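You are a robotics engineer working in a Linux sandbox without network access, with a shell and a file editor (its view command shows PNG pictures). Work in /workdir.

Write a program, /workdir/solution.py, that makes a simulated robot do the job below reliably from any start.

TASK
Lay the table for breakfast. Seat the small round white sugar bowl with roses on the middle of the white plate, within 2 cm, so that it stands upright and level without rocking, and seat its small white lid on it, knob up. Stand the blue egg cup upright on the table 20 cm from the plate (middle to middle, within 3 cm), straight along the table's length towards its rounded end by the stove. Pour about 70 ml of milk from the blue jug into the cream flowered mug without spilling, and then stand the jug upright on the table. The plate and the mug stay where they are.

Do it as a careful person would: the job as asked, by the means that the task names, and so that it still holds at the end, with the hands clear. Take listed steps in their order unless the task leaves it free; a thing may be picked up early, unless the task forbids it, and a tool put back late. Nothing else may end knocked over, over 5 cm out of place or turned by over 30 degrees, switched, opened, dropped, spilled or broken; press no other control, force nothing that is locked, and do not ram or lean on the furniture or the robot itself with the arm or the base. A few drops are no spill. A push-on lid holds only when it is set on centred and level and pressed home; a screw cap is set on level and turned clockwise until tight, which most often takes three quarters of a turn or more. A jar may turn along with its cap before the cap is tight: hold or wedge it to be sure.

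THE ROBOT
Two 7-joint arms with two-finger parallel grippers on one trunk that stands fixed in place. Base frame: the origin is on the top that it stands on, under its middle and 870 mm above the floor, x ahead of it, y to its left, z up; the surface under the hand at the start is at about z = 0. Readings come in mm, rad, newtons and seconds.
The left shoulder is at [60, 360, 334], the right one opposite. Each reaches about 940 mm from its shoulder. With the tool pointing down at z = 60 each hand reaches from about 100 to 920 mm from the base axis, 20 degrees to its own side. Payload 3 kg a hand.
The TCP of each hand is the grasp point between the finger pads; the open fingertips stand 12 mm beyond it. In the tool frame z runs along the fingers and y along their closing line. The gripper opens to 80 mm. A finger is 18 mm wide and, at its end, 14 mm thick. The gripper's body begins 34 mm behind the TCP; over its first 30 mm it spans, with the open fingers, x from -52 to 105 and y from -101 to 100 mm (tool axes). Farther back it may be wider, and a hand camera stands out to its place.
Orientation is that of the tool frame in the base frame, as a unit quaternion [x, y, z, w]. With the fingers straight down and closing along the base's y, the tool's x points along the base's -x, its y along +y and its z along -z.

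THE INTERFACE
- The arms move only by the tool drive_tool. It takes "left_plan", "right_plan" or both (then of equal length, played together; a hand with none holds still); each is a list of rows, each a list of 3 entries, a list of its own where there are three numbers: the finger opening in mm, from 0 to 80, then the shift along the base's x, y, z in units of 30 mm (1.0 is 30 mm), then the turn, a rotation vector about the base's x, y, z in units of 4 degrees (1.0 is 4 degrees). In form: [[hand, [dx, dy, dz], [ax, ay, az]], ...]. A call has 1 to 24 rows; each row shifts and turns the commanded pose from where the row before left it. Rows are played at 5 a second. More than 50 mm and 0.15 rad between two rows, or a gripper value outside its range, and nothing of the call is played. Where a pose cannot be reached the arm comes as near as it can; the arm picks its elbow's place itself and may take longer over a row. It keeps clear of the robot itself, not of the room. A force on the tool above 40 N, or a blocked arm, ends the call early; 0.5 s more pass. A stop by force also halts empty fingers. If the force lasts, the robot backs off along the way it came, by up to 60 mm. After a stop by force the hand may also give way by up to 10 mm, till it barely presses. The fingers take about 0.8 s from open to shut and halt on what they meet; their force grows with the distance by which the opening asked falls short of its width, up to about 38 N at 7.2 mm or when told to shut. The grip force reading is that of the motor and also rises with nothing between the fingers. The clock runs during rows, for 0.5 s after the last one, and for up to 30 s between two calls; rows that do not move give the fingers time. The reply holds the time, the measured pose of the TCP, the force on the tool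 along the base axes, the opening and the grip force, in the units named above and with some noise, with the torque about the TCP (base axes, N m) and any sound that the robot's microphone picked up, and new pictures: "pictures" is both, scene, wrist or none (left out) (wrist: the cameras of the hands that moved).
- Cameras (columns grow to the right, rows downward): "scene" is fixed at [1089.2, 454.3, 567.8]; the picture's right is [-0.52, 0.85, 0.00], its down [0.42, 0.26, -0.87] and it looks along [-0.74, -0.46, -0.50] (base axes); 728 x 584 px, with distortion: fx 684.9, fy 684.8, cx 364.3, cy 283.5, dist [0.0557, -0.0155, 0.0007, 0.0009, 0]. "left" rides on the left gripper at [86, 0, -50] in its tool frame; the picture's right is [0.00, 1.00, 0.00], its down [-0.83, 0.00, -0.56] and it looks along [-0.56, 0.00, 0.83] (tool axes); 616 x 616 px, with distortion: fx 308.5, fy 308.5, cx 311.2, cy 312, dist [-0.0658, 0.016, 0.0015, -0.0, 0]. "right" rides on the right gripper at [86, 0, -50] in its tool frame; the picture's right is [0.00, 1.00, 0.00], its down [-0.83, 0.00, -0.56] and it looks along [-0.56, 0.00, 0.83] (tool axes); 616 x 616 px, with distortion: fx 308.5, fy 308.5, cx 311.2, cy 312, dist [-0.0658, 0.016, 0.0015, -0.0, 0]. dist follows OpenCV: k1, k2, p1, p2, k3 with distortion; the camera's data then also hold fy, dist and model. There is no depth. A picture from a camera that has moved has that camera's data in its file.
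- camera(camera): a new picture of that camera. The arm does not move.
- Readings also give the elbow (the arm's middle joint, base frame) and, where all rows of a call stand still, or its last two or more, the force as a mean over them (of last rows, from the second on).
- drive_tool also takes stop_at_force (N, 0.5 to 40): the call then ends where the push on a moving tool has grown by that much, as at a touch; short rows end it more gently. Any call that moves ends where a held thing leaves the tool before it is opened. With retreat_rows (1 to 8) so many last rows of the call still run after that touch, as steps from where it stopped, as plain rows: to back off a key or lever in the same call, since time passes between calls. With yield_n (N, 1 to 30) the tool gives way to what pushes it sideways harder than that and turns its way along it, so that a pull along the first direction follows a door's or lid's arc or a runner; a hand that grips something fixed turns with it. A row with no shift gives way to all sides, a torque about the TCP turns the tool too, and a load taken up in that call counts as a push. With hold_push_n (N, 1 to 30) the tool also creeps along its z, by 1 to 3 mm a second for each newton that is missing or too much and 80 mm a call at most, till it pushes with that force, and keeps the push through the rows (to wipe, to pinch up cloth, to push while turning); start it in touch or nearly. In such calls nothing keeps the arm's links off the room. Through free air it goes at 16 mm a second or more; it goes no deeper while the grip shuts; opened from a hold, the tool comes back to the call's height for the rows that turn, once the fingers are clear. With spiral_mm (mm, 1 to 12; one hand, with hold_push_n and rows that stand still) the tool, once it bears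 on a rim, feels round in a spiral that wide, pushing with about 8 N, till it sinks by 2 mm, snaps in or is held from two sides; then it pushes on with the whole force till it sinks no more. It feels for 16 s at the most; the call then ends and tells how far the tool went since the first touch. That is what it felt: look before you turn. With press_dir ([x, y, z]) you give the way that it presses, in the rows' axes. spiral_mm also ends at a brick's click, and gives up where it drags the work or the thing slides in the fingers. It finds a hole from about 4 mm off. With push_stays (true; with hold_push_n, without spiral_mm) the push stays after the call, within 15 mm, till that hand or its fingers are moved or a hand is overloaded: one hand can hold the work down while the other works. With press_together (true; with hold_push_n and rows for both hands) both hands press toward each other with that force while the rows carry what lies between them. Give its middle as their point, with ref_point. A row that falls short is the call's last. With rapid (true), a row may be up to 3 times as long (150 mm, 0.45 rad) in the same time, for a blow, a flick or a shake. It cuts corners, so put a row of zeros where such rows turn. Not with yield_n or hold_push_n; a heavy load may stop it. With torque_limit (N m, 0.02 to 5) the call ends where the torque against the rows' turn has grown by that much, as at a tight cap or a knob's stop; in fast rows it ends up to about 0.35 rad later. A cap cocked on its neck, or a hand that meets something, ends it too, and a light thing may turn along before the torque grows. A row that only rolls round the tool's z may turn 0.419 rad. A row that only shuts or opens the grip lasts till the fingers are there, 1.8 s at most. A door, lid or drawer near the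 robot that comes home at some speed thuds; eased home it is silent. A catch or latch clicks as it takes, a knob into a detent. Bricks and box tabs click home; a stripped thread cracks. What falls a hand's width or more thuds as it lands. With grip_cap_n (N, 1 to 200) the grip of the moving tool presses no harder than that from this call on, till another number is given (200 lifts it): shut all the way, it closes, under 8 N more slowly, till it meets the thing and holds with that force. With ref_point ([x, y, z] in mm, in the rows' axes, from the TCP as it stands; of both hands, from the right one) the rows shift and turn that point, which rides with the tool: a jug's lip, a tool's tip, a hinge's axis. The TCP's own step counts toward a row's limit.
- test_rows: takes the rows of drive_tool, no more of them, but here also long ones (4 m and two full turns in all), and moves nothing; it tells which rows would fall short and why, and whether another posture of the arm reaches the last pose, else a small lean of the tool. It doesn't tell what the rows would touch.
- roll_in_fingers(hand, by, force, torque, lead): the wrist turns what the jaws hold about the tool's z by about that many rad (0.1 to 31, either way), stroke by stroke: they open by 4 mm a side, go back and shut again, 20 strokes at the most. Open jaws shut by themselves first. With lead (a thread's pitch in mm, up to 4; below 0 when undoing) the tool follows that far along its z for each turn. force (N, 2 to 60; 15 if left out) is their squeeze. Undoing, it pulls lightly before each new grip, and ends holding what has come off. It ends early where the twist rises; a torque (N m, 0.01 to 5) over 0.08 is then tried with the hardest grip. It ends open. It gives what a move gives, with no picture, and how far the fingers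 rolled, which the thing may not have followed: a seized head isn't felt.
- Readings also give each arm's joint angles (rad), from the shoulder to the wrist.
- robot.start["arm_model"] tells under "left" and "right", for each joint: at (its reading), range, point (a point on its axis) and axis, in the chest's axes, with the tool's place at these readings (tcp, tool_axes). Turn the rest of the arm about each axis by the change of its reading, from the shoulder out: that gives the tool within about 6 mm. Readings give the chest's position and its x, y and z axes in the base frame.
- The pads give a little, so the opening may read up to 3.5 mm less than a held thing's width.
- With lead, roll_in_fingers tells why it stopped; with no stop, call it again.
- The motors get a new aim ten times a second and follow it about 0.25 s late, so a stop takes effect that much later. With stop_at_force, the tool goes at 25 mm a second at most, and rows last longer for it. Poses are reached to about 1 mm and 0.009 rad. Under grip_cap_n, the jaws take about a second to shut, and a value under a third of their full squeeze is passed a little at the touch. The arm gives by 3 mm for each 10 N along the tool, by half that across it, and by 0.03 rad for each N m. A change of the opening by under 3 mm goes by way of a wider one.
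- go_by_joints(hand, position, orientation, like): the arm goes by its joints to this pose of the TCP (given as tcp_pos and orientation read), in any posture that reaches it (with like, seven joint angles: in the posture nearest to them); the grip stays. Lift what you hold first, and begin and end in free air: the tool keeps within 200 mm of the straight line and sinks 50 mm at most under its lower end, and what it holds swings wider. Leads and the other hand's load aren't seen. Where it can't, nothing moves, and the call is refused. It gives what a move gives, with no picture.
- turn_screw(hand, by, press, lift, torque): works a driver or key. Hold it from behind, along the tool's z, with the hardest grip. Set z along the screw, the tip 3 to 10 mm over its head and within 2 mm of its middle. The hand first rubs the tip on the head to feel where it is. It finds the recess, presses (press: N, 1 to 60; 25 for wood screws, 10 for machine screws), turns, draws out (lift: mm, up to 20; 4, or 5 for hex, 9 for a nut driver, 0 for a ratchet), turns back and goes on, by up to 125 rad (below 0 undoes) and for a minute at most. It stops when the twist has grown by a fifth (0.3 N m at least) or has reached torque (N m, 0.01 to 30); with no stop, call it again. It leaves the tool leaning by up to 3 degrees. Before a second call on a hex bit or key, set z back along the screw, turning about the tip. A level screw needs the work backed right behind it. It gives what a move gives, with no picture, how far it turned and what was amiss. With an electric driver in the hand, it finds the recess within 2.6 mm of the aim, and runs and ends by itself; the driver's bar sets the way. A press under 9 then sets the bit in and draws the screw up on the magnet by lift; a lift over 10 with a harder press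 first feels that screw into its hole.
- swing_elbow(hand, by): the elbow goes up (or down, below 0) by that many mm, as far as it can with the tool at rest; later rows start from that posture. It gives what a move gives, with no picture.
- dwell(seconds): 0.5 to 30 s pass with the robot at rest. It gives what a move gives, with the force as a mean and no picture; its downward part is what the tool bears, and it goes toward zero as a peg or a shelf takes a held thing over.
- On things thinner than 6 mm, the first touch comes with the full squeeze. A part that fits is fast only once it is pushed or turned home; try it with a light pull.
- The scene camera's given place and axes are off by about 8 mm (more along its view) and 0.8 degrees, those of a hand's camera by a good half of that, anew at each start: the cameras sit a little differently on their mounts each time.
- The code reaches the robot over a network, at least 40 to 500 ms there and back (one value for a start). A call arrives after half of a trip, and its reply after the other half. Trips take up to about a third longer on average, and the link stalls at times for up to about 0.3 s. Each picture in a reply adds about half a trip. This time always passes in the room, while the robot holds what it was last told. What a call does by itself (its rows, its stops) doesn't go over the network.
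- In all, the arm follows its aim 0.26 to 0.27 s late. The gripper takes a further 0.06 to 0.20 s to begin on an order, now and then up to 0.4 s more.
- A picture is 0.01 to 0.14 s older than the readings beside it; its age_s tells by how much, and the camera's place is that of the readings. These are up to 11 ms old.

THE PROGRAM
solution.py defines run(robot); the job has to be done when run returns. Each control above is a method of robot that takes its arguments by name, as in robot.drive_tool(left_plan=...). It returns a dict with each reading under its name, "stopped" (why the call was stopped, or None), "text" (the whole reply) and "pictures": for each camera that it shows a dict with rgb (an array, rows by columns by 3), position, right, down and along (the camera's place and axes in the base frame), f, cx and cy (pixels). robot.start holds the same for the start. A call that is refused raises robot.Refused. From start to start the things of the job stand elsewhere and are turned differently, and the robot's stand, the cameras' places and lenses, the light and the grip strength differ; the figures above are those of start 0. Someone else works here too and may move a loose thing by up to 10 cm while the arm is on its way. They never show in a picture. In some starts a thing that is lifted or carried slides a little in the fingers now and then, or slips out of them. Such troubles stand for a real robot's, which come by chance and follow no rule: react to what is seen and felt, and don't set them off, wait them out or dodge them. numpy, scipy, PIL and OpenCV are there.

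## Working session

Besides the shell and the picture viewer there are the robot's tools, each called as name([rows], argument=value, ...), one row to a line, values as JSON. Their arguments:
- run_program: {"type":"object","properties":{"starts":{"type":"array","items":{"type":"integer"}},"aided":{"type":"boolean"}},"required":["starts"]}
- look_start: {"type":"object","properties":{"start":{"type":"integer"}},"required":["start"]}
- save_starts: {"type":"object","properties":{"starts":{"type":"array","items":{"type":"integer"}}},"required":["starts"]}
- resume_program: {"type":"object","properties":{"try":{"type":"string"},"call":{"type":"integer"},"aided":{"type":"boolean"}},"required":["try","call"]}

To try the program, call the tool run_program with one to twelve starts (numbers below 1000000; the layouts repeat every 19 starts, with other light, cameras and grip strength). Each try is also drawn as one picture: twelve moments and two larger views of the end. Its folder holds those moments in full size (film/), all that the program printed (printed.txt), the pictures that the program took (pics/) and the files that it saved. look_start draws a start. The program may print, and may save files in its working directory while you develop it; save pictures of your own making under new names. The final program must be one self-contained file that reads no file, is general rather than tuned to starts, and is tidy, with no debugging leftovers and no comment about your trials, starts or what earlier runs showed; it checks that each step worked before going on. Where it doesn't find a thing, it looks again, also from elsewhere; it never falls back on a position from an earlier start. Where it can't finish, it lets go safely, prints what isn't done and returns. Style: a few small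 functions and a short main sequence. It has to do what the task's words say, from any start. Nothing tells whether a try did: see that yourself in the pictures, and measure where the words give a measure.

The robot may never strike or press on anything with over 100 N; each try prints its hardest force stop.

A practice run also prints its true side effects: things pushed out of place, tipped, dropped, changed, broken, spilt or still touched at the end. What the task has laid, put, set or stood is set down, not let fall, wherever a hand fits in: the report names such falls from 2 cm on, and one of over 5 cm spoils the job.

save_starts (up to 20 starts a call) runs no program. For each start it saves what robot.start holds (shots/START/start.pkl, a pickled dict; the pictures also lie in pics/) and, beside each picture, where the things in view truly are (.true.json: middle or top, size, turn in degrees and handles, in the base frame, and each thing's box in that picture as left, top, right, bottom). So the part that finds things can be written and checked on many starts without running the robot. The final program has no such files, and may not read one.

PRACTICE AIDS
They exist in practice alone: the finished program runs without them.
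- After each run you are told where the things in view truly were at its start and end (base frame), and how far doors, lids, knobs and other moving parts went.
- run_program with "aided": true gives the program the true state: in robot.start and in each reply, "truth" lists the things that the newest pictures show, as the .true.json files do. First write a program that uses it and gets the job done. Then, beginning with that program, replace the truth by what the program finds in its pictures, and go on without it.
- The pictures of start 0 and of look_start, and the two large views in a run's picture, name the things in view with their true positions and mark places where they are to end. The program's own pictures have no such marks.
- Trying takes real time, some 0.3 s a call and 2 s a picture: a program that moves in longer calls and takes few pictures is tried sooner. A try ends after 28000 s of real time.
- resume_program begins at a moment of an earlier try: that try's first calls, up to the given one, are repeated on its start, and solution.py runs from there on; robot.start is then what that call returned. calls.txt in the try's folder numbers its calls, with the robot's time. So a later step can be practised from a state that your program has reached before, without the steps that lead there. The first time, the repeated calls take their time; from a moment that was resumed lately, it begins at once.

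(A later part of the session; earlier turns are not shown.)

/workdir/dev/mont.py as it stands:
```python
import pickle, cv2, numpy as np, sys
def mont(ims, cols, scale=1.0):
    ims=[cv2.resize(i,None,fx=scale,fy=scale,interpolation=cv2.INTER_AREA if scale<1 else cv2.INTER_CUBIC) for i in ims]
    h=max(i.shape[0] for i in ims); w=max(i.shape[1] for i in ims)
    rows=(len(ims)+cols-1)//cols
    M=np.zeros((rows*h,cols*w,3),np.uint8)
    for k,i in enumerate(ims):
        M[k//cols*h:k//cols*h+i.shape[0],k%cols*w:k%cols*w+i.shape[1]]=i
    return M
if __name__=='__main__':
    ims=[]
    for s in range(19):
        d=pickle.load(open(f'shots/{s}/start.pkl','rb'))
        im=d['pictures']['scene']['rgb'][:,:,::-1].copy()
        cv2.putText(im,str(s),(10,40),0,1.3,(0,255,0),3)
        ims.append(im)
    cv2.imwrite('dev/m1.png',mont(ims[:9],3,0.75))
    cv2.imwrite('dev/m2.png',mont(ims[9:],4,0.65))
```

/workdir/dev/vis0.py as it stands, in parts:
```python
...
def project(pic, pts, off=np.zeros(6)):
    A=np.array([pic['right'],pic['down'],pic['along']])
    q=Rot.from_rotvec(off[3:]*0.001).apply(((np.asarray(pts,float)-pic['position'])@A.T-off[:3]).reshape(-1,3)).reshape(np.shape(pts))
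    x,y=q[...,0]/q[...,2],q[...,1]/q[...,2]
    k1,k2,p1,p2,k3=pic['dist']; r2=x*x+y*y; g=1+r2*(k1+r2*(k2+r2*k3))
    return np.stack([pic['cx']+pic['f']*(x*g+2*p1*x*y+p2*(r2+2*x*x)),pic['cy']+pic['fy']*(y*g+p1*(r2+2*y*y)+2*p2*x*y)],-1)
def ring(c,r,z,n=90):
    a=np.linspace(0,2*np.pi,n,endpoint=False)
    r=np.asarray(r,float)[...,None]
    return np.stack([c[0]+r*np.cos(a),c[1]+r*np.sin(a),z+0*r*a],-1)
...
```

View /workdir/dev/m1.png

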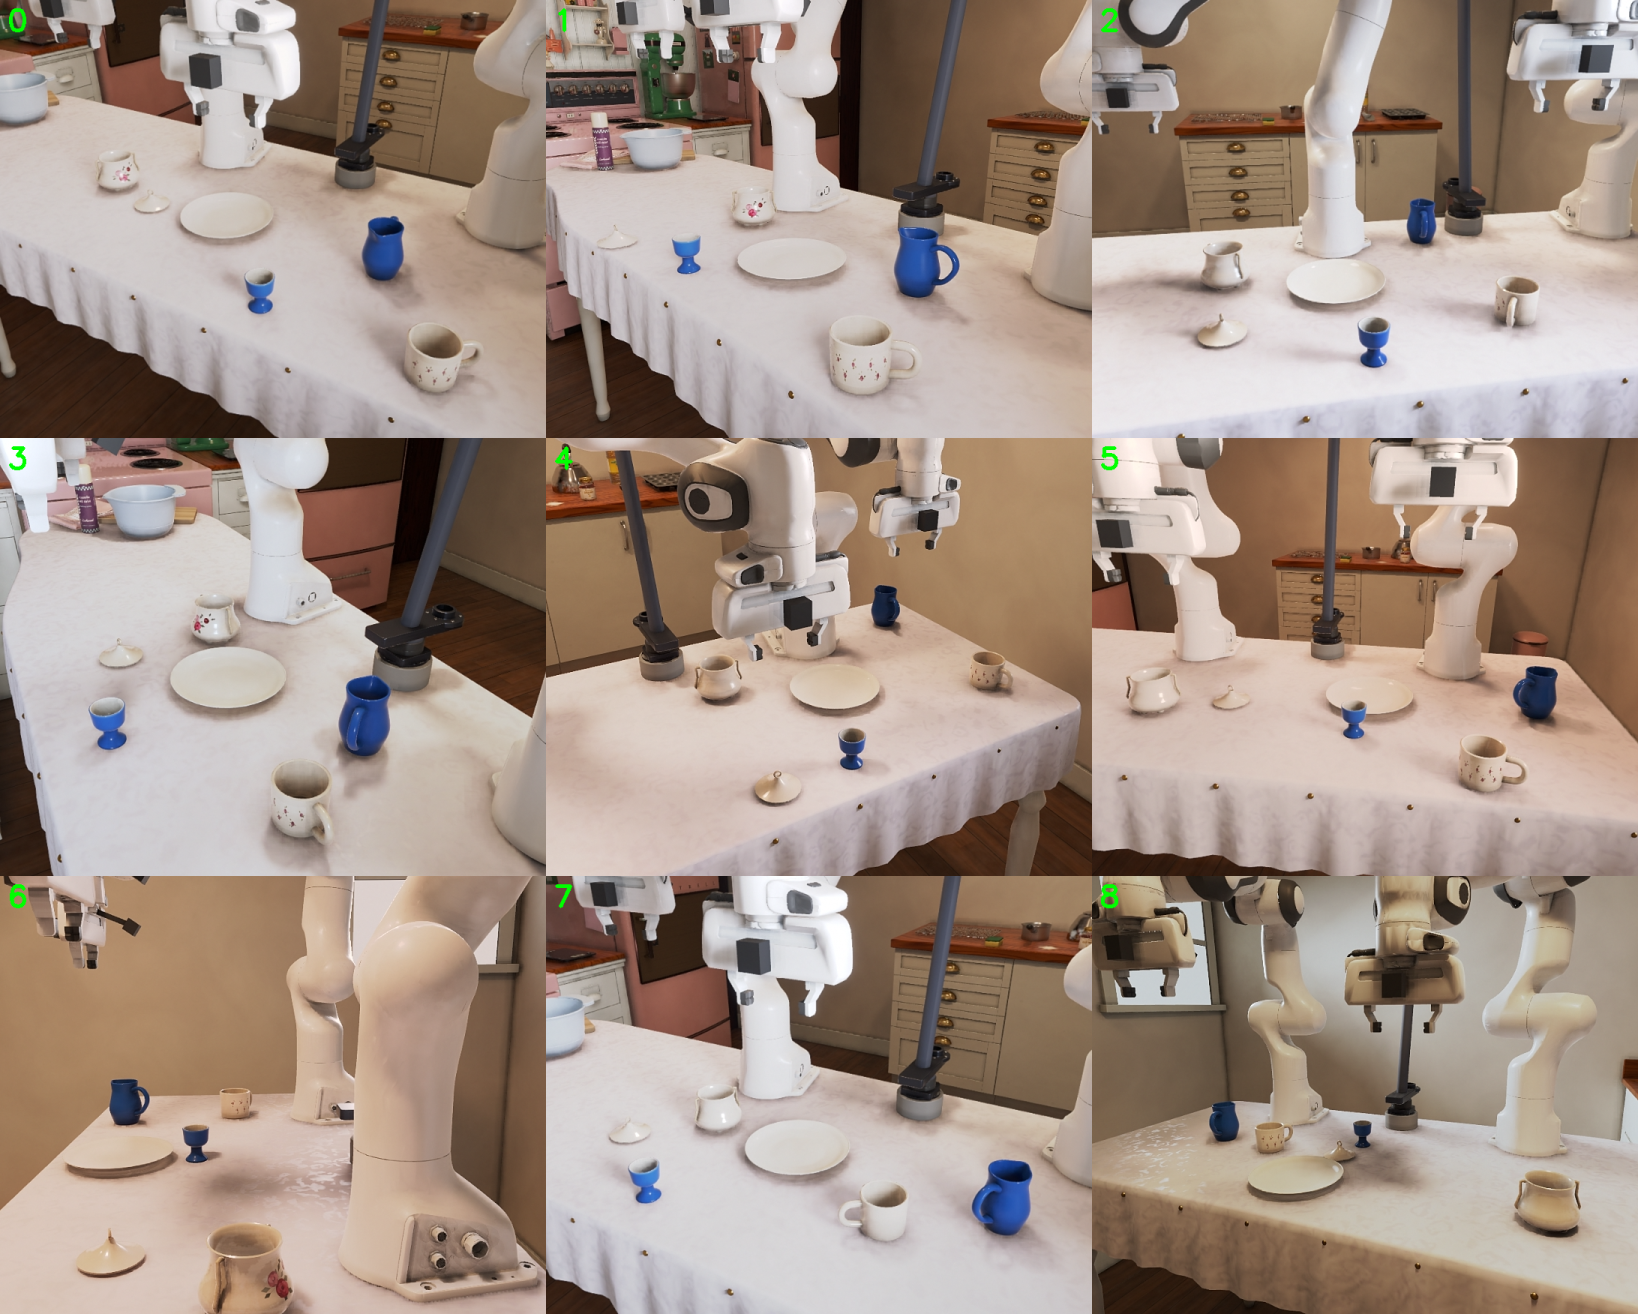

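View /workdir/dev/m2.png

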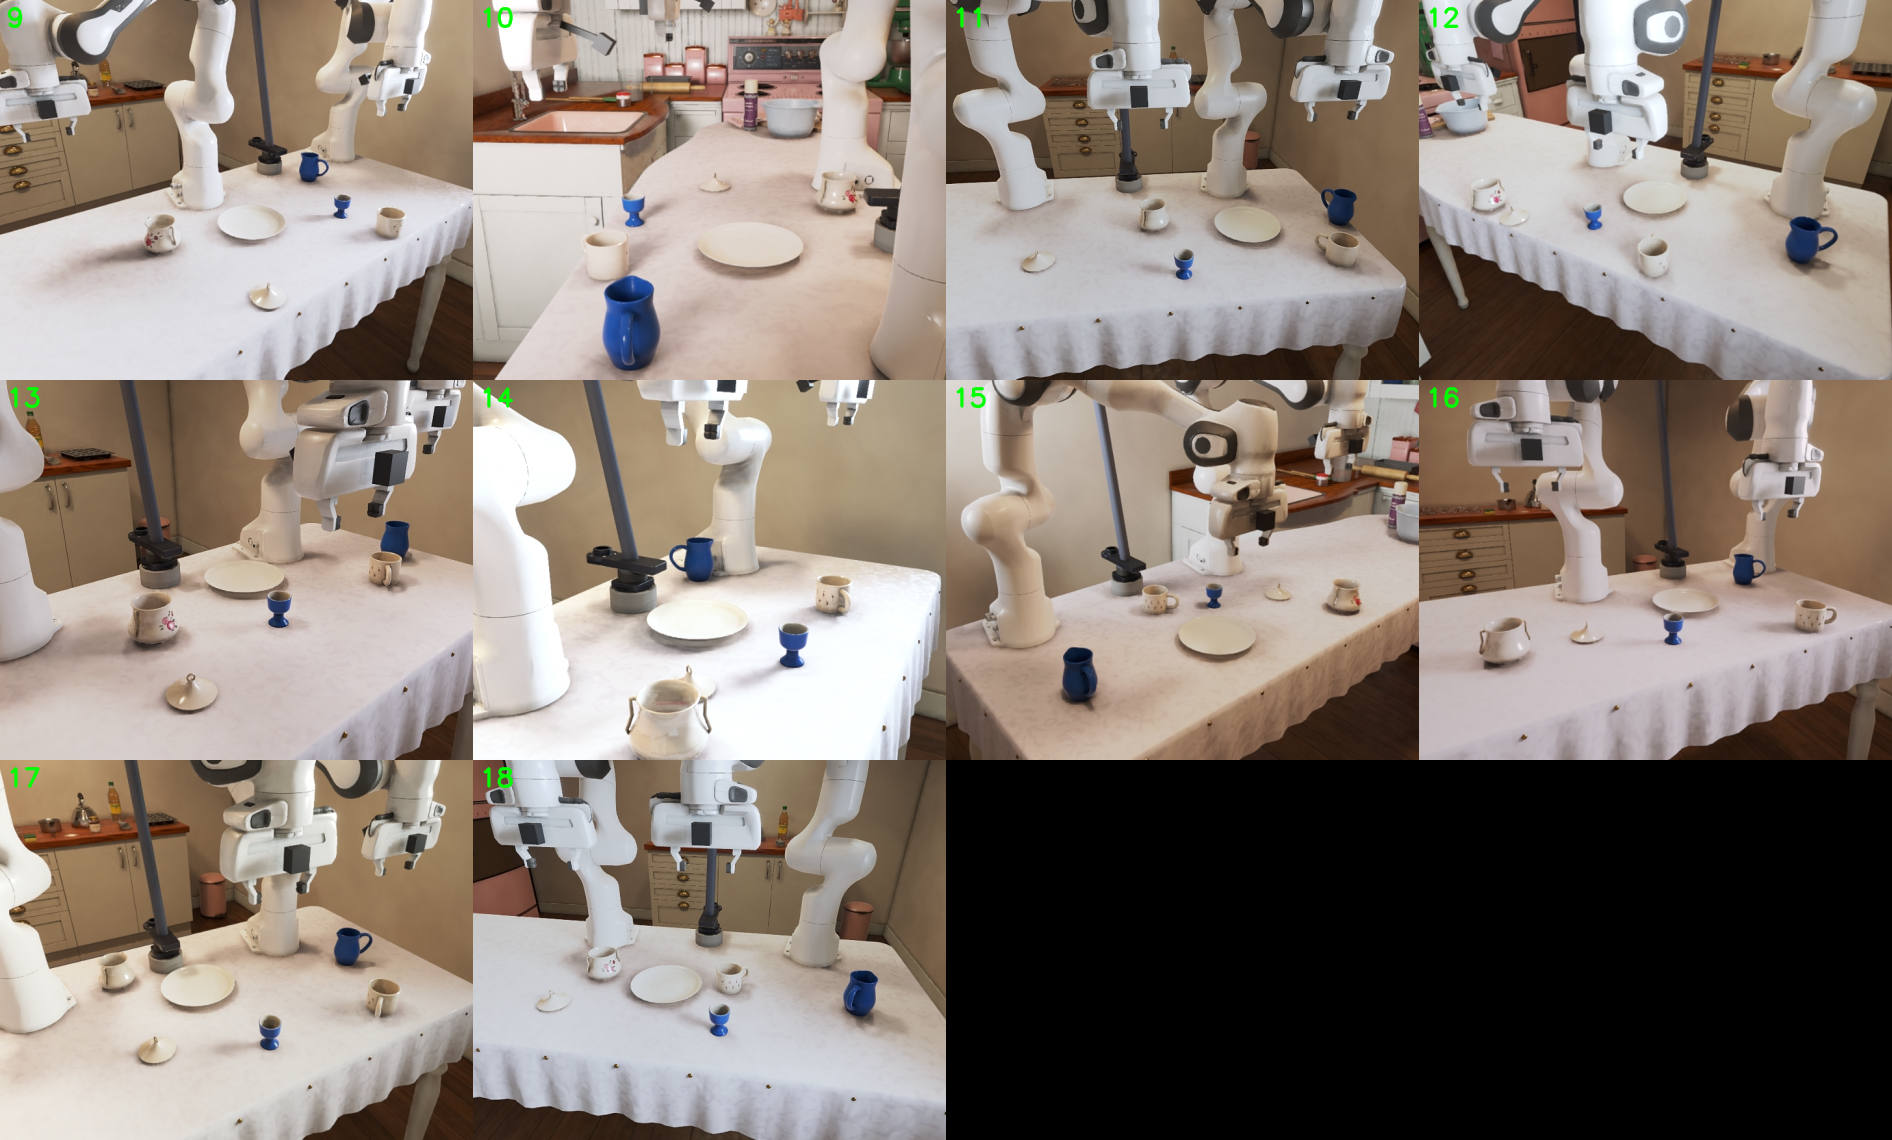

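```bash
cd /workdir; python - <<'E'
import pickle, numpy as np, cv2, sys
sys.path.insert(0,'dev')
from mont import mont
d=pickle.load(open('shots/0/start.pkl','rb'))
print([k for k in d])
print(d['arm_model'])
ims=[]
for s in [0,2,6,8,14,17]:
    d=pickle.load(open(f'shots/{s}/start.pkl','rb'))
    for c in ['left','right']:
        im=d['pictures'][c]['rgb'][:,:,::-1].copy(); cv2.putText(im,f'{s}{c}',(10,40),0,1.2,(0,255,0),2); ims.append(im)
cv2.imwrite('dev/show.png',mont(ims,4,.75))
E
cat shots/2/pics/000_scene.true.json | head -c 3000
```

```text
['stopped', 'text', 'time', 'left_tcp_pos', 'left_orientation', 'left_contact_force', 'left_ft_torque', 'left_width', 'left_grasp_force', 'left_joint angles', 'left_elbow', 'right_tcp_pos', 'right_orientation', 'right_contact_force', 'right_ft_torque', 'right_width', 'right_grasp_force', 'right_joint angles', 'right_elbow', 'chest position', 'chest axes', 'pictures', 'arm_model']
{'left': {'at': [0.44558, 0.11938, 0.12601, 1.88862, -0.01641, 1.13446, 0.57753], 'range': [[-2.86234, 2.86234], [-1.72788, 1.72788], [-2.86234, 2.86234], [0.10472, 3.03687], [-2.86234, 2.86234], [-0.57596, 3.12414], [-3.64774, 2.07694]], 'point': [[60.0, 360.0, 0.0], [60.0, 360.0, 0.0], [94.0, 343.8, 313.8], [162.8, 299.4, 304.0], [484.4, 91.5, 216.5], [484.4, 91.5, 216.5], [558.1, 43.4, 109.5]], 'axis': [[0.0, 0.0, -1.0], [0.4309, 0.9024, 0.0], [-0.1075, 0.0514, -0.9929], [0.5401, 0.8415, -0.015], [-0.7593, 0.4949, 0.4226], [0.546, 0.8378, 0.0], [0.0, 0.0001, 1.0]], 'slides': [False, False, False, False, False, False, False], 'tcp': [558.1, 43.4, 9.5], 'tool_axes': [[-1.0, 0.0, 0.0], [0.0, 1.0, -0.0001], [0.0, -0.0001, -1.0]]}, 'right': {'at': [-0.21625, -0.63373, -0.00628, 2.58483, -0.00401, 1.19049, -0.21991], 'range': [[-2.86234, 2.86234], [-1.72788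, 1.72788], [-2.86234, 2.86234], [0.10472, 3.03687], [-2.86234, 2.86234], [-0.57596, 3.12414], [-3.64774, 2.07694]], 'point': [[60.0, -360.0, 0.0], [60.0, -360.0, 0.0], [-122.8, -319.8, 254.7], [-58.0, -334.6, 303.5], [319.8, -419.4, 237.6], [319.8, -419.4, 237.6], [405.7, -438.6, 130.6]], 'axis': [[0.0, 0.0, 1.0], [0.2146, 0.9767, 0.0], [-0.5784, 0.1271, 0.8058], [0.2195, 0.9756, 0.0037], [0.9062, -0.2025, -0.3712], [0.2181, 0.9759, -0.0001], [0.0, -0.0001, -1.0]], 'slides': [False, False, False, False, False, False, False], 'tcp': [405.7, -438.6, 30.6], 'tool_axes': [[-1.0, -0.0001, 0.0], [-0.0001, 1.0, -0.0001], [0.0, -0.0001, -1.0]]}}
{"time_s": 0.0, "things": [{"name": "rose sugar bowl", "centre": [214.0, -600.0, 39.0], "size": [111.0, 94.0, 78.0], "yaw": -136.0, "tilt": 0, "foot_top_z": [0.0, 78.0], "box": [144, 321, 212, 387]}, {"name": "side plate", "top": [275.0, -380.0, 6.0], "size": [117.0, 117.0], "yaw": -180.0}, {"name": "sugar bowl lid", "centre": [412.0, -590.0, 21.0], "size": [80.0, 80.0, 42.0], "yaw": 22.0, "tilt": 0, "foot_top_z": [0.0, 42.0], "box": [141, 418, 207, 463]}, {"name": "egg cup", "centre": [525.0, -354.0, 31.0], "size": [50.0, 50.0, 62.0], "yaw": -78.0, "tilt": 0, "foot_top_z": [0.0, 62.0], "box": [354, 421, 398, 491]}, {"name": "work table", "top": [250.0, -190.0, 0.0], "size": [640.0, 1200.0], "yaw": -180.0}, {"name": "milk jug", "centre": [74.0, -139.0, 50.0], "size": [115.0, 75.0, 100.0], "yaw": -11.0, "tilt": 0, "foot_top_z": [0.0, 100.0], "handles": [[126.0, -149.0, 64.0]], "box": [420, 265, 459, 326]}, {"name": "flowered mug", "centre": [458.0, -88.0, 32.0], "size": [111.0, 72.0, 64.0], "yaw": -35.0, "tilt": 0, "foot_top_z": [0.0, 64.0], "handles": [[498.0, -116.0, 37.0]], "box": [536, 367, 597, 436]}]}
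```

View /workdir/dev/show.png

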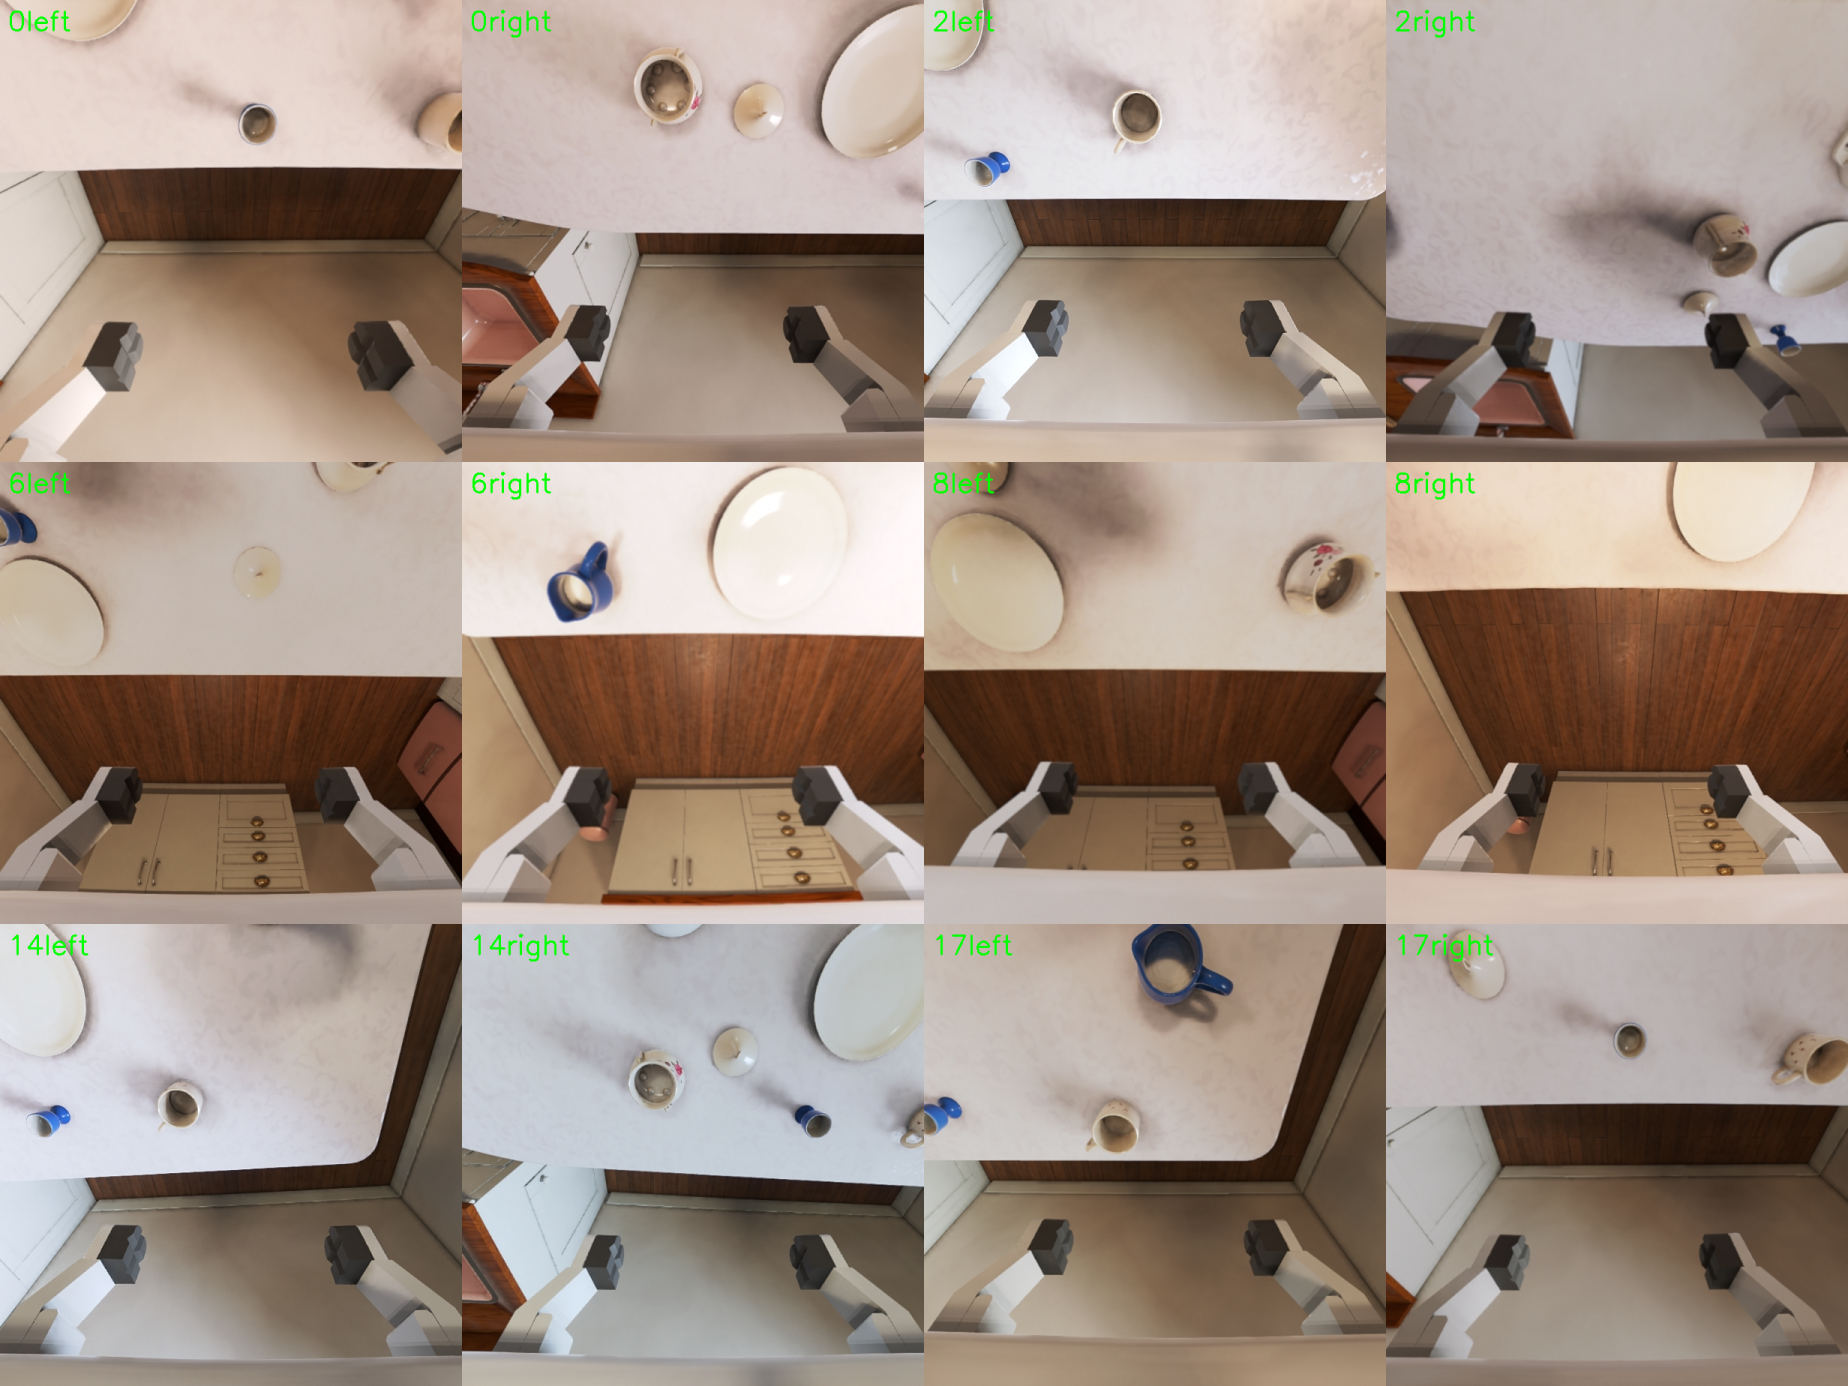

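```bash
cd /workdir
python - <<'E'
import pickle, numpy as np, cv2, sys
sys.path.insert(0,'dev')
from mont import mont
from vis0 import *
ims=[]
for s in [3,5,13,14,15,8]:
    d=pickle.load(open(f'shots/{s}/start.pkl','rb')); p=d['pictures']['scene']
    im=cv2.resize(p['rgb'][:,:,::-1],None,fx=1,fy=1).copy()
    def ringd(c,r,z,col):
        cv2.polylines(im,[project(p,ring(c,r,z,40)).astype(np.int32)],True,col,1)
    for z in [0,100,200,300,400,500]:
        ringd([0,0],40,z,(0,255,0))
        for y in (360,-360): ringd([60,y],70,z,(0,0,255))
    ims.append(im)
cv2.imwrite('dev/show.png',mont(ims,3,.9))
for s in range(19):
    d=pickle.load(open(f'shots/{s}/start.pkl','rb'))
    out=[]
    for c in ['left','right']:
        p=d['pictures'][c]; R=Rot.from_quat(d[c+'_orientation'])
        out.append((np.round(R.inv().apply(np.array(p['position'])-d[c+'_tcp_pos']),1).tolist(),np.round(R.inv().apply(p['along']),2).tolist(),p['cx'],p['cy'],np.round(R.as_euler('ZYX',degrees=True)).tolist()))
    print(s,out, d['arm_model']['left']['point'][0], d['chest position'])
E
```

```text
0 [([86.5, -0.5, -50.8], [-0.56, 0.0, 0.83], 311.2, 312.0, [180.0, 0.0, 180.0]), ([86.6, 0.2, -50.0], [-0.56, -0.0, 0.83], 311.2, 312.0, [180.0, 0.0, 180.0])] [60.0, 360.0, 0.0] [0.0, -0.0, 334.1]
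1 [([85.7, -0.5, -50.8], [-0.56, -0.0, 0.83], 311.2, 312.0, [180.0, 0.0, 180.0]), ([86.5, -0.4, -49.7], [-0.56, -0.0, 0.83], 311.2, 312.0, [180.0, 0.0, 180.0])] [60.0, 360.0, 0.0] [-0.1, 0.1, 333.9]
2 [([86.5, 0.6, -50.7], [-0.56, -0.0, 0.83], 311.2, 312.0, [180.0, 0.0, 180.0]), ([85.9, 0.4, -50.1], [-0.56, -0.0, 0.83], 311.2, 312.0, [180.0, 0.0, 180.0])] [60.0, 360.0, 0.0] [0.1, 0.1, 334.0]
3 [([86.9, 0.2, -50.9], [-0.56, 0.0, 0.83], 311.2, 312.0, [180.0, 0.0, 180.0]), ([86.5, 0.6, -50.3], [-0.56, 0.0, 0.83], 311.2, 312.0, [180.0, 0.0, -180.0])] [60.0, 360.0, 0.0] [0.1, 0.0, 334.1]
4 [([85.9, 0.9, -50.4], [-0.56, -0.0, 0.83], 311.2, 312.0, [180.0, 0.0, 180.0]), ([85.8, -0.2, -49.9], [-0.56, 0.0, 0.83], 311.2, 312.0, [180.0, 0.0, 180.0])] [60.0, 360.0, 0.0] [-0.1, 0.1, 333.9]
5 [([86.8, 0.3, -50.7], [-0.56, -0.0, 0.83], 311.2, 312.0, [180.0, 0.0, 180.0]), ([86.1, 0.6, -50.1], [-0.56, -0.0, 0.83], 311.2, 312.0, [180.0, 0.0, 180.0])] [60.0, 360.0, 0.0] [0.1, -0.1, 334.1]
6 [([85.4, 0.8, -51.1], [-0.56, -0.0, 0.83], 311.2, 312.0, [180.0, 0.0, 180.0]), ([85.8, -0.2, -49.9], [-0.56, -0.0, 0.83], 311.2, 312.0, [180.0, 0.0, 180.0])] [60.0, 360.0, 0.0] [-0.1, 0.1, 334.0]
7 [([85.7, 0.3, -50.7], [-0.56, 0.0, 0.83], 311.2, 312.0, [180.0, 0.0, 180.0]), ([85.9, -0.2, -50.1], [-0.56, 0.0, 0.83], 311.2, 312.0, [180.0, 0.0, 180.0])] [60.0, 360.0, 0.0] [-0.0, -0.2, 334.1]
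8 [([85.4, -0.2, -48.4], [-0.56, -0.0, 0.83], 311.2, 312.0, [180.0, 0.0, 180.0]), ([86.6, 0.5, -49.7], [-0.56, -0.0, 0.83], 311.2, 312.0, [180.0, 0.0, 180.0])] [60.0, 360.0, 0.0] [-0.1, -0.0, 334.0]
9 [([85.8, -0.7, -50.7], [-0.56, 0.0, 0.83], 311.2, 312.0, [180.0, 0.0, 180.0]), ([86.2, -0.6, -49.7], [-0.56, 0.0, 0.83], 311.2, 312.0, [180.0, 0.0, 180.0])] [60.0, 360.0, 0.0] [-0.1, 0.0, 334.1]
10 [([86.9, 0.4, -50.6], [-0.56, 0.0, 0.83], 311.2, 312.0, [180.0, 0.0, 180.0]), ([86.2, 0.6, -50.0], [-0.56, 0.0, 0.83], 311.2, 312.0, [180.0, 0.0, 180.0])] [60.0, 360.0, 0.0] [0.1, 0.0, 334.0]
11 [([85.8, -0.5, -50.6], [-0.56, -0.0, 0.83], 311.2, 312.0, [180.0, 0.0, 180.0]), ([87.3, -0.2, -49.3], [-0.56, -0.0, 0.83], 311.2, 312.0, [180.0, 0.0, 180.0])] [60.0, 360.0, 0.0] [-0.1, 0.0, 333.9]
12 [([85.4, 0.4, -50.6], [-0.56, -0.0, 0.83], 311.2, 312.0, [180.0, 0.0, 180.0]), ([85.8, -0.2, -49.8], [-0.56, -0.0, 0.83], 311.2, 312.0, [180.0, 0.0, 180.0])] [60.0, 360.0, 0.0] [-0.0, 0.0, 334.1]
13 [([86.9, 0.4, -49.9], [-0.56, -0.0, 0.83], 311.2, 312.0, [180.0, 0.0, 180.0]), ([85.8, -0.1, -49.8], [-0.56, -0.0, 0.83], 311.2, 312.0, [180.0, 0.0, 180.0])] [60.0, 360.0, 0.0] [-0.1, 0.0, 334.0]
14 [([86.9, 0.1, -50.6], [-0.56, 0.0, 0.83], 311.2, 312.0, [176.0, -4.0, -179.0]), ([85.9, 0.6, -50.0], [-0.56, -0.0, 0.83], 311.2, 312.0, [-176.0, -4.0, 179.0])] [60.0, 360.0, 0.0] [-0.0, -0.1, 334.0]
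15 [([84.6, 0.3, -47.0], [-0.56, -0.0, 0.83], 311.2, 312.0, [180.0, 0.0, 180.0]), ([86.1, 0.6, -50.0], [-0.56, -0.0, 0.83], 311.2, 312.0, [180.0, 0.0, 180.0])] [60.0, 360.0, 0.0] [0.2, -0.1, 334.1]
16 [([86.3, 0.6, -50.8], [-0.56, 0.0, 0.83], 311.2, 312.0, [180.0, 0.0, 180.0]), ([85.8, 0.3, -49.8], [-0.56, 0.0, 0.83], 311.2, 312.0, [180.0, 0.0, 180.0])] [60.0, 360.0, 0.0] [0.1, -0.1, 333.9]
17 [([85.4, -0.3, -51.0], [-0.56, 0.0, 0.83], 311.2, 312.0, [180.0, 0.0, 180.0]), ([86.2, -0.5, -50.0], [-0.56, 0.0, 0.83], 311.2, 312.0, [180.0, 0.0, 180.0])] [60.0, 360.0, 0.0] [-0.1, -0.2, 334.1]
18 [([86.8, 0.7, -50.5], [-0.56, 0.0, 0.83], 311.2, 312.0, [180.0, 0.0, -180.0]), ([85.9, 0.5, -50.1], [-0.56, -0.0, 0.83], 311.2, 312.0, [180.0, 0.0, 180.0])] [60.0, 360.0, 0.0] [-0.2, 0.0, 334.0]
```

View /workdir/dev/show.png

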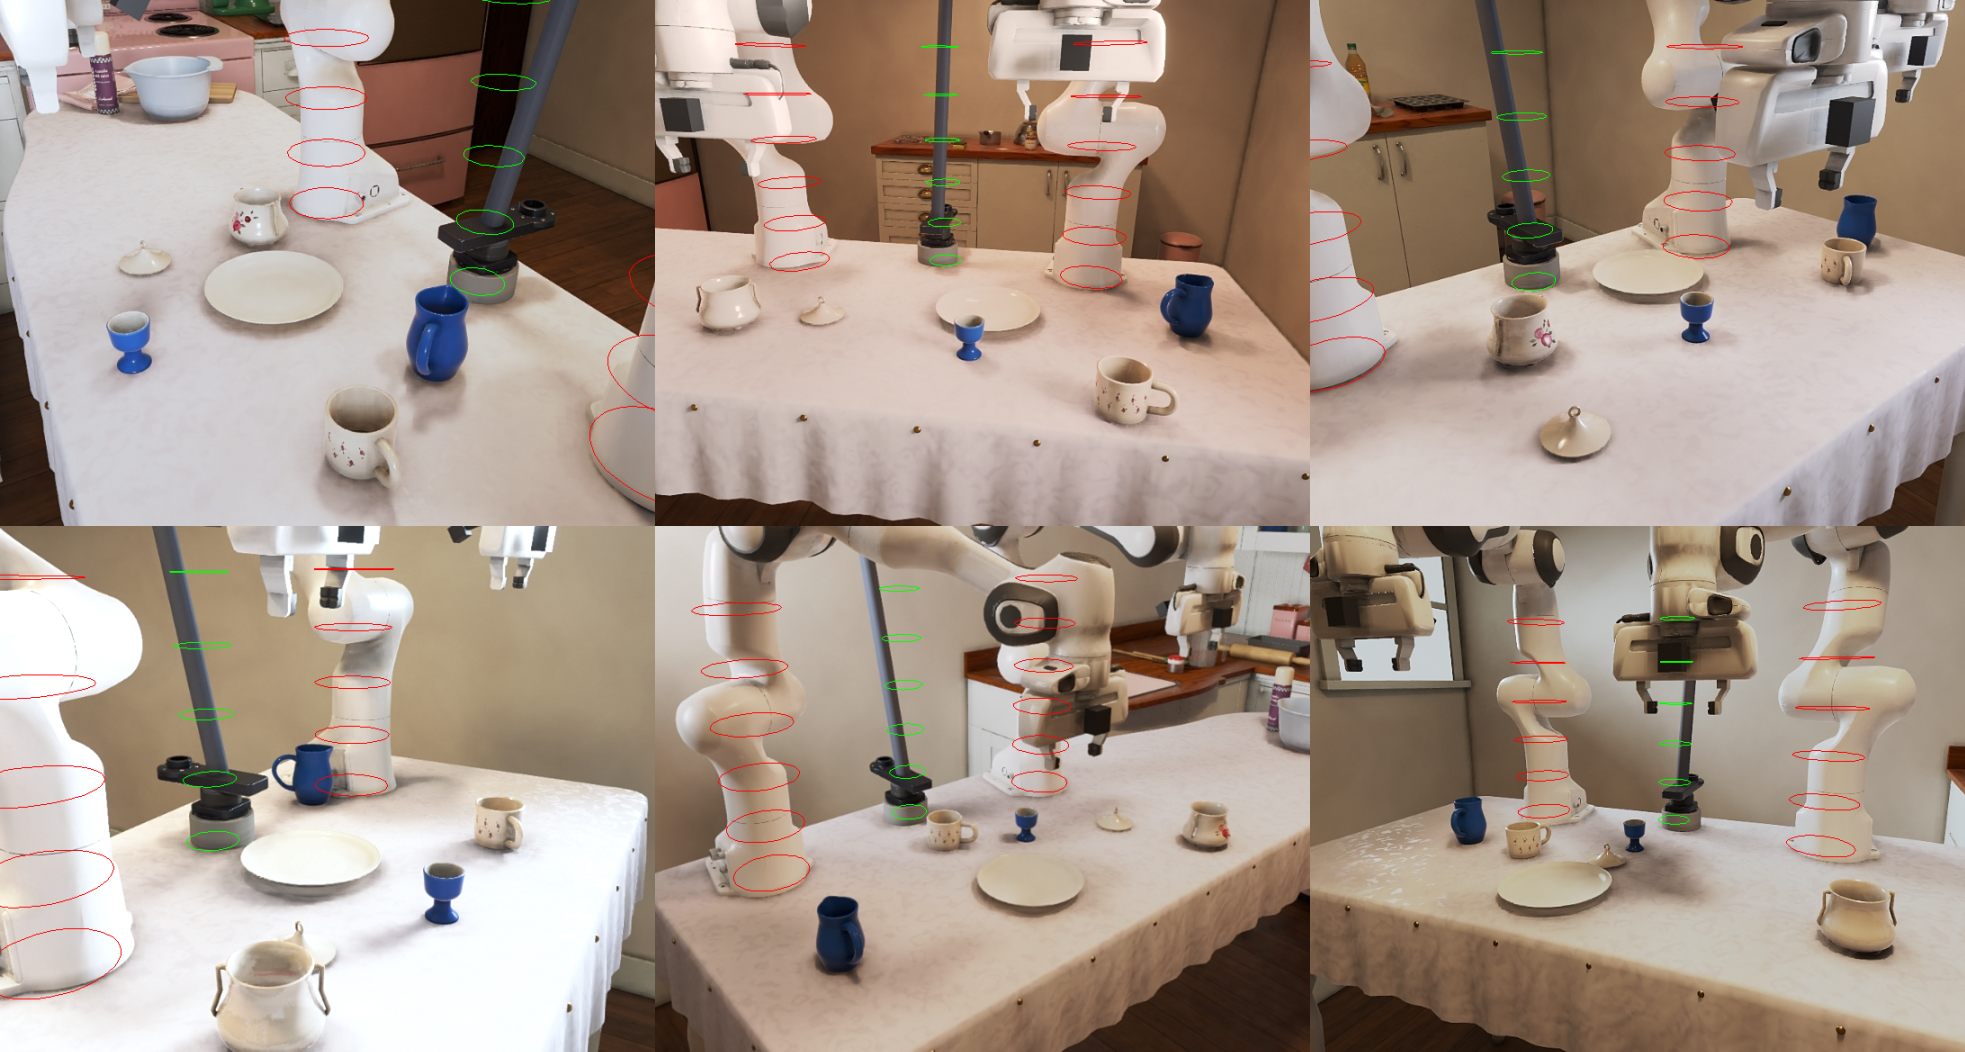

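```bash
cd /workdir; python - <<'E'
import pickle, numpy as np
from scipy.spatial.transform import Rotation as Rot
for r in ['003_start0','016_start0']:
    L=pickle.load(open(f'runs/{r}/log.pkl','rb'))
    for e in L:
        if e['cam']=='scene': continue
        p=e['pic']; R=Rot.from_quat(e['quat'])
        print(r,e['tag'],e['cam'],np.round(R.inv().apply(np.array(p['position'])-e['tcp']),1),np.round(R.inv().apply(p['along']),4),np.round(R.inv().apply(p['right']),4),e['width'])
print(p.keys())
E
ls runs runs/016_start0 runs/016_start0/pics | head -70; tail -5 runs/016_start0/calls.txt; cat runs/016_start0/printed.txt | head -50
```

```text
003_start0 bowl right [ 86.7   0.4 -49.8] [-0.5631 -0.0012  0.8264] [7.e-04 1.e+00 2.e-03] 80.3
003_start0 bowl right [ 86.1   0.4 -50.2] [-0.562  -0.      0.8272] [5.e-04 1.e+00 3.e-04] 80.3
003_start0 bowl right [ 86.3  -0.  -49.9] [-5.626e-01  4.000e-04  8.267e-01] [1.5e-03 1.0e+00 6.0e-04] 80.3
003_start0 bowl right [ 86.8   0.3 -50.4] [-0.5607  0.0018  0.828 ] [ 5.000e-04  9.999e-01 -2.000e-03] 80.3
003_start0 bowl right [ 86.4   0.3 -50.2] [-5.618e-01  4.000e-04  8.273e-01] [-0.e+00  1.e+00 -6.e-04] 80.3
003_start0 lid right [ 86.3  -0.  -49.8] [-5.623e-01 -1.000e-04  8.269e-01] [0.0022 1.     0.0016] 80.3
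003_start0 lid right [ 86.1   1.1 -50.1] [-5.631e-01 -4.000e-04  8.264e-01] [0.002  0.9999 0.002 ] 80.3
003_start0 lid right [ 86.4   0.1 -50.1] [-0.5613 -0.0021  0.8277] [0.0012 1.     0.0034] 80.3
003_start0 lid right [ 86.5  -0.  -50.1] [-0.5616 -0.0009  0.8273] [-2.e-04  1.e+00  9.e-04] 80.3
003_start0 lid right [ 86.5  -0.  -50.4] [-5.615e-01 -4.000e-04  8.275e-01] [2.e-04 1.e+00 6.e-04] 80.3
003_start0 plate right [ 86.5  -0.  -49.6] [-5.638e-01  8.000e-04  8.259e-01] [ 6.e-04  1.e+00 -6.e-04] 80.3
003_start0 plate right [ 85.9   0.2 -49.8] [-5.621e-01  1.000e-04  8.271e-01] [5.0000e-04 1.0001e+00 1.0000e-04] 80.3
003_start0 plate right [ 86.3  -0.1 -49.8] [-0.5645 -0.001   0.8255] [7.0e-04 1.0e+00 1.5e-03] 80.3
003_start0 jug left [ 86.6  -0.1 -50.3] [-0.5633 -0.0016  0.8263] [9.0e-04 1.0e+00 2.6e-03] 80.1
003_start0 jug left [ 86.3  -0.6 -50.9] [-5.631e-01 -2.000e-04  8.264e-01] [0.0032 0.9999 0.0025] 80.1
003_start0 jug left [ 85.7  -0.3 -50.8] [-0.5622  0.0019  0.8271] [ 2.e-03  1.e+00 -9.e-04] 80.1
003_start0 jug left [ 85.5  -0.2 -50.5] [-5.639e-01  6.000e-04  8.258e-01] [1.8e-03 1.0e+00 6.0e-04] 80.1
003_start0 mug left [ 85.6  -0.1 -50.3] [-5.636e-01 -3.000e-04  8.261e-01] [4.e-04 1.e+00 7.e-04] 80.1
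003_start0 mug left [ 85.6  -0.1 -50.3] [-5.637e-01 -3.000e-04  8.260e-01] [4.e-04 1.e+00 7.e-04] 80.1
003_start0 mug left [ 85.6  -0.1 -50.3] [-5.637e-01 -3.000e-04  8.260e-01] [4.e-04 1.e+00 6.e-04] 80.1
003_start0 mug left [ 85.6  -0.1 -50.3] [-5.637e-01 -3.000e-04  8.260e-01] [4.e-04 1.e+00 6.e-04] 80.1
003_start0 cup left [ 85.9  -0.4 -50.4] [-0.5635  0.0021  0.826 ] [ 0.0017  0.9999 -0.0013] 80.1
003_start0 cup left [ 86.1  -0.7 -50.6] [-0.5637 -0.0012  0.826 ] [1.0e-04 1.0e+00 1.4e-03] 80.1
003_start0 cup left [ 85.7  -0.3 -50.7] [-5.634e-01 -5.000e-04  8.262e-01] [0.0012 1.     0.0015] 80.1
003_start0 cup left [ 85.6  -0.4 -50.5] [-5.621e-01 -4.000e-04  8.271e-01] [0.e+00 1.e+00 4.e-04] 80.1
016_start0 hover left [ 85.7  -0.  -50.7] [-5.636e-01  1.000e-04  8.260e-01] [0.002  1.     0.0013] 20.4
016_start0 grip left [ 85.7   0.1 -50.8] [-5.624e-01  8.000e-04  8.269e-01] [ 3.e-04  1.e+00 -6.e-04] 6.1
016_start0 jug left [ 85.4   0.2 -50.8] [-5.622e-01 -7.000e-04  8.270e-01] [2.0000e-04 1.0001e+00 1.0000e-03] 6.5
016_start0 jug left [ 86.1  -0.7 -50.8] [-5.627e-01 -5.000e-04  8.266e-01] [0.0013 1.     0.0016] 6.5
016_start0 jug left [ 86.3  -0.8 -50.7] [-0.5638  0.0018  0.8258] [ 0.0012  1.     -0.0012] 6.5
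016_start0 40 left [ 85.6  -0.2 -50.2] [-5.633e-01  6.000e-04  8.263e-01] [ 8.e-04  1.e+00 -3.e-04] 6.5
016_start0 43 left [ 86.4  -0.5 -50.3] [-0.5632 -0.0009  0.8262] [-7.e-04  1.e+00  5.e-04] 6.5
016_start0 46 left [ 85.6  -0.7 -50.5] [-5.628e-01  1.000e-04  8.266e-01] [0.0019 1.     0.001 ] 6.5
016_start0 49 left [ 85.9  -0.6 -50.2] [-5.636e-01 -3.000e-04  8.260e-01] [-5.e-04  1.e+00  0.e+00] 6.5
016_start0 52 left [ 85.6  -0.8 -50.5] [-5.622e-01  5.000e-04  8.270e-01] [1.7e-03 1.0e+00 5.0e-04] 6.5
016_start0 55 left [ 85.9  -0.5 -50.4] [-5.626e-01 -1.000e-04  8.268e-01] [5.000e-04 9.999e-01 3.000e-04] 6.5
016_start0 58 left [ 86.1  -0.5 -50.1] [-5.638e-01 -4.000e-04  8.260e-01] [-7.000e-04  9.999e-01  1.000e-04] 6.5
016_start0 61 left [ 86.2  -0.4 -50. ] [-5.638e-01  2.000e-04  8.260e-01] [6.000e-04 9.999e-01 1.000e-04] 6.5
016_start0 64 left [ 85.7  -0.6 -50.4] [-5.623e-01  3.000e-04  8.270e-01] [1.9e-03 1.0e+00 8.0e-04] 6.5
016_start0 67 left [ 85.9  -0.2 -50. ] [-0.564  -0.0012  0.8258] [0.     1.     0.0014] 6.5
016_start0 70 left [ 85.7  -0.3 -49.9] [-0.5629 -0.0013  0.8265] [-6.0e-04  1.0e+00  1.3e-03] 6.5
016_start0 73 left [ 86.3  -0.7 -50.3] [-0.5625  0.002   0.8268] [ 2.6e-03  1.0e+00 -7.0e-04] 6.5
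016_start0 jug left [ 86.2  -0.3 -50.7] [-5.621e-01 -1.000e-04  8.270e-01] [6.e-04 1.e+00 7.e-04] 6.4
016_start0 jug left [ 85.7  -0.1 -50.8] [-0.5614 -0.0017  0.8276] [2.0000e-04 1.0001e+00 2.3000e-03] 20.2
016_start0 mug left [ 86.9  -0.4 -50.1] [-0.5643 -0.0012  0.8256] [-2.7e-03  1.0e+00 -5.0e-04] 20.2
dict_keys(['position', 'right', 'down', 'along', 'f', 'cx', 'cy', 'fy', 'dist', 'model', 'age_s', 'rgb'])
runs:
002_start6
003_start0
004_start0
005_start0
006_start0
007_start18
008_start18
009_start6
010_start6
011_start6
012_start0
013_start0
014_start6
015_start0
016_start0

runs/016_start0:
calls.txt
film
film.png
log.pkl
pics
printed.txt
solution.py

runs/016_start0/pics:
000_left.json
000_left.png
000_right.json
000_right.png
000_scene.json
000_scene.png
006_left.json
006_left.png
010_left.json
010_left.png
013_left.json
013_left.png
015_left.json
015_left.png
020_left.json
020_left.png
025_left.json
025_left.png
029_left.json
029_left.png
033_left.json
033_left.png
037_left.json
037_left.png
041_left.json
041_left.png
045_left.json
045_left.png
049_left.json
049_left.png
053_left.json
053_left.png
057_left.json
057_left.png
061_left.json
061_left.png
065_left.json
065_left.png
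069_left.json
069_left.png
070_scene.json
070_scene.png
075_left.json
61 232.1 s drive_tool
62 235.3 s drive_tool
63 235.8 s camera
64 239.1 s go_by_joints
65 239.6 s camera
right jump t 1.4 [-0.2  0.1 -0.4] [-0.461, -0.827, -0.014, 2.564, -0.007, 1.401, -0.469] None
left t 8.9 err [ 0.7 -0.6  0.9] 0.24 F [0.5, -0.9, -0.2] w 20.4 [0.656, -0.316, -0.073, 3.032, -0.775, 0.55, -0.902]
left fingers 0 -> 6.1 22.1 [0.1, 0.1, -0.1] None
-1.0
left t 25.6 err [-0.6  0.  -0.2] 0.4 F [0.1, 0.1, -3.5] w 6.5 [0.602, 0.038, -0.361, 2.445, -0.3, 0.93, -0.6]
1.0
full [0.02, 0.01, -3.6]
30.0
tilt 40 40 [-0.05, -0.05, -3.53] 6.5 None
tilt 43 43 [-0.03, -0.01, -3.55] 6.5 None
tilt 46 46 [0.02, 0.01, -3.64] 6.5 None
tilt 49 49 [0.0, 0.0, -3.54] 6.5 None
tilt 52 52 [-0.02, 0.01, -3.59] 6.5 None
tilt 55 55 [-0.05, -0.03, -3.54] 6.5 None
tilt 58 58 [0.01, -0.04, -3.68] 6.5 None
tilt 61 61 [-0.03, -0.02, -3.34] 6.5 None
tilt 64 64 [0.0, 0.04, -3.19] 6.5 None
tilt 67 67 [-0.17, -0.08, -3.12] 6.5 None
tilt 70 70 [0.01, -0.02, -3.01] 6.5 None
tilt 73 73 [-0.05, 0.03, -2.82] 6.5 None
   TRUE mug [514.0, 369.0, 32.0] 129.0 0 {}
[0.141, 0.482, -0.356, 2.04, 0.723, 1.658, -1.833]
after [0.01, 0.02, -2.89]
-2.0
   TRUE jug [309.0, 207.0, 50.0] -178.0 0 {}
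left jump t 239.1 [ 0. -0.  0.] [0.007, 0.346, 0.003, 1.913, 0.005, 1.408, 0.009] None
   TRUE mug [514.0, 369.0, 32.0] 129.0 0 {}
```

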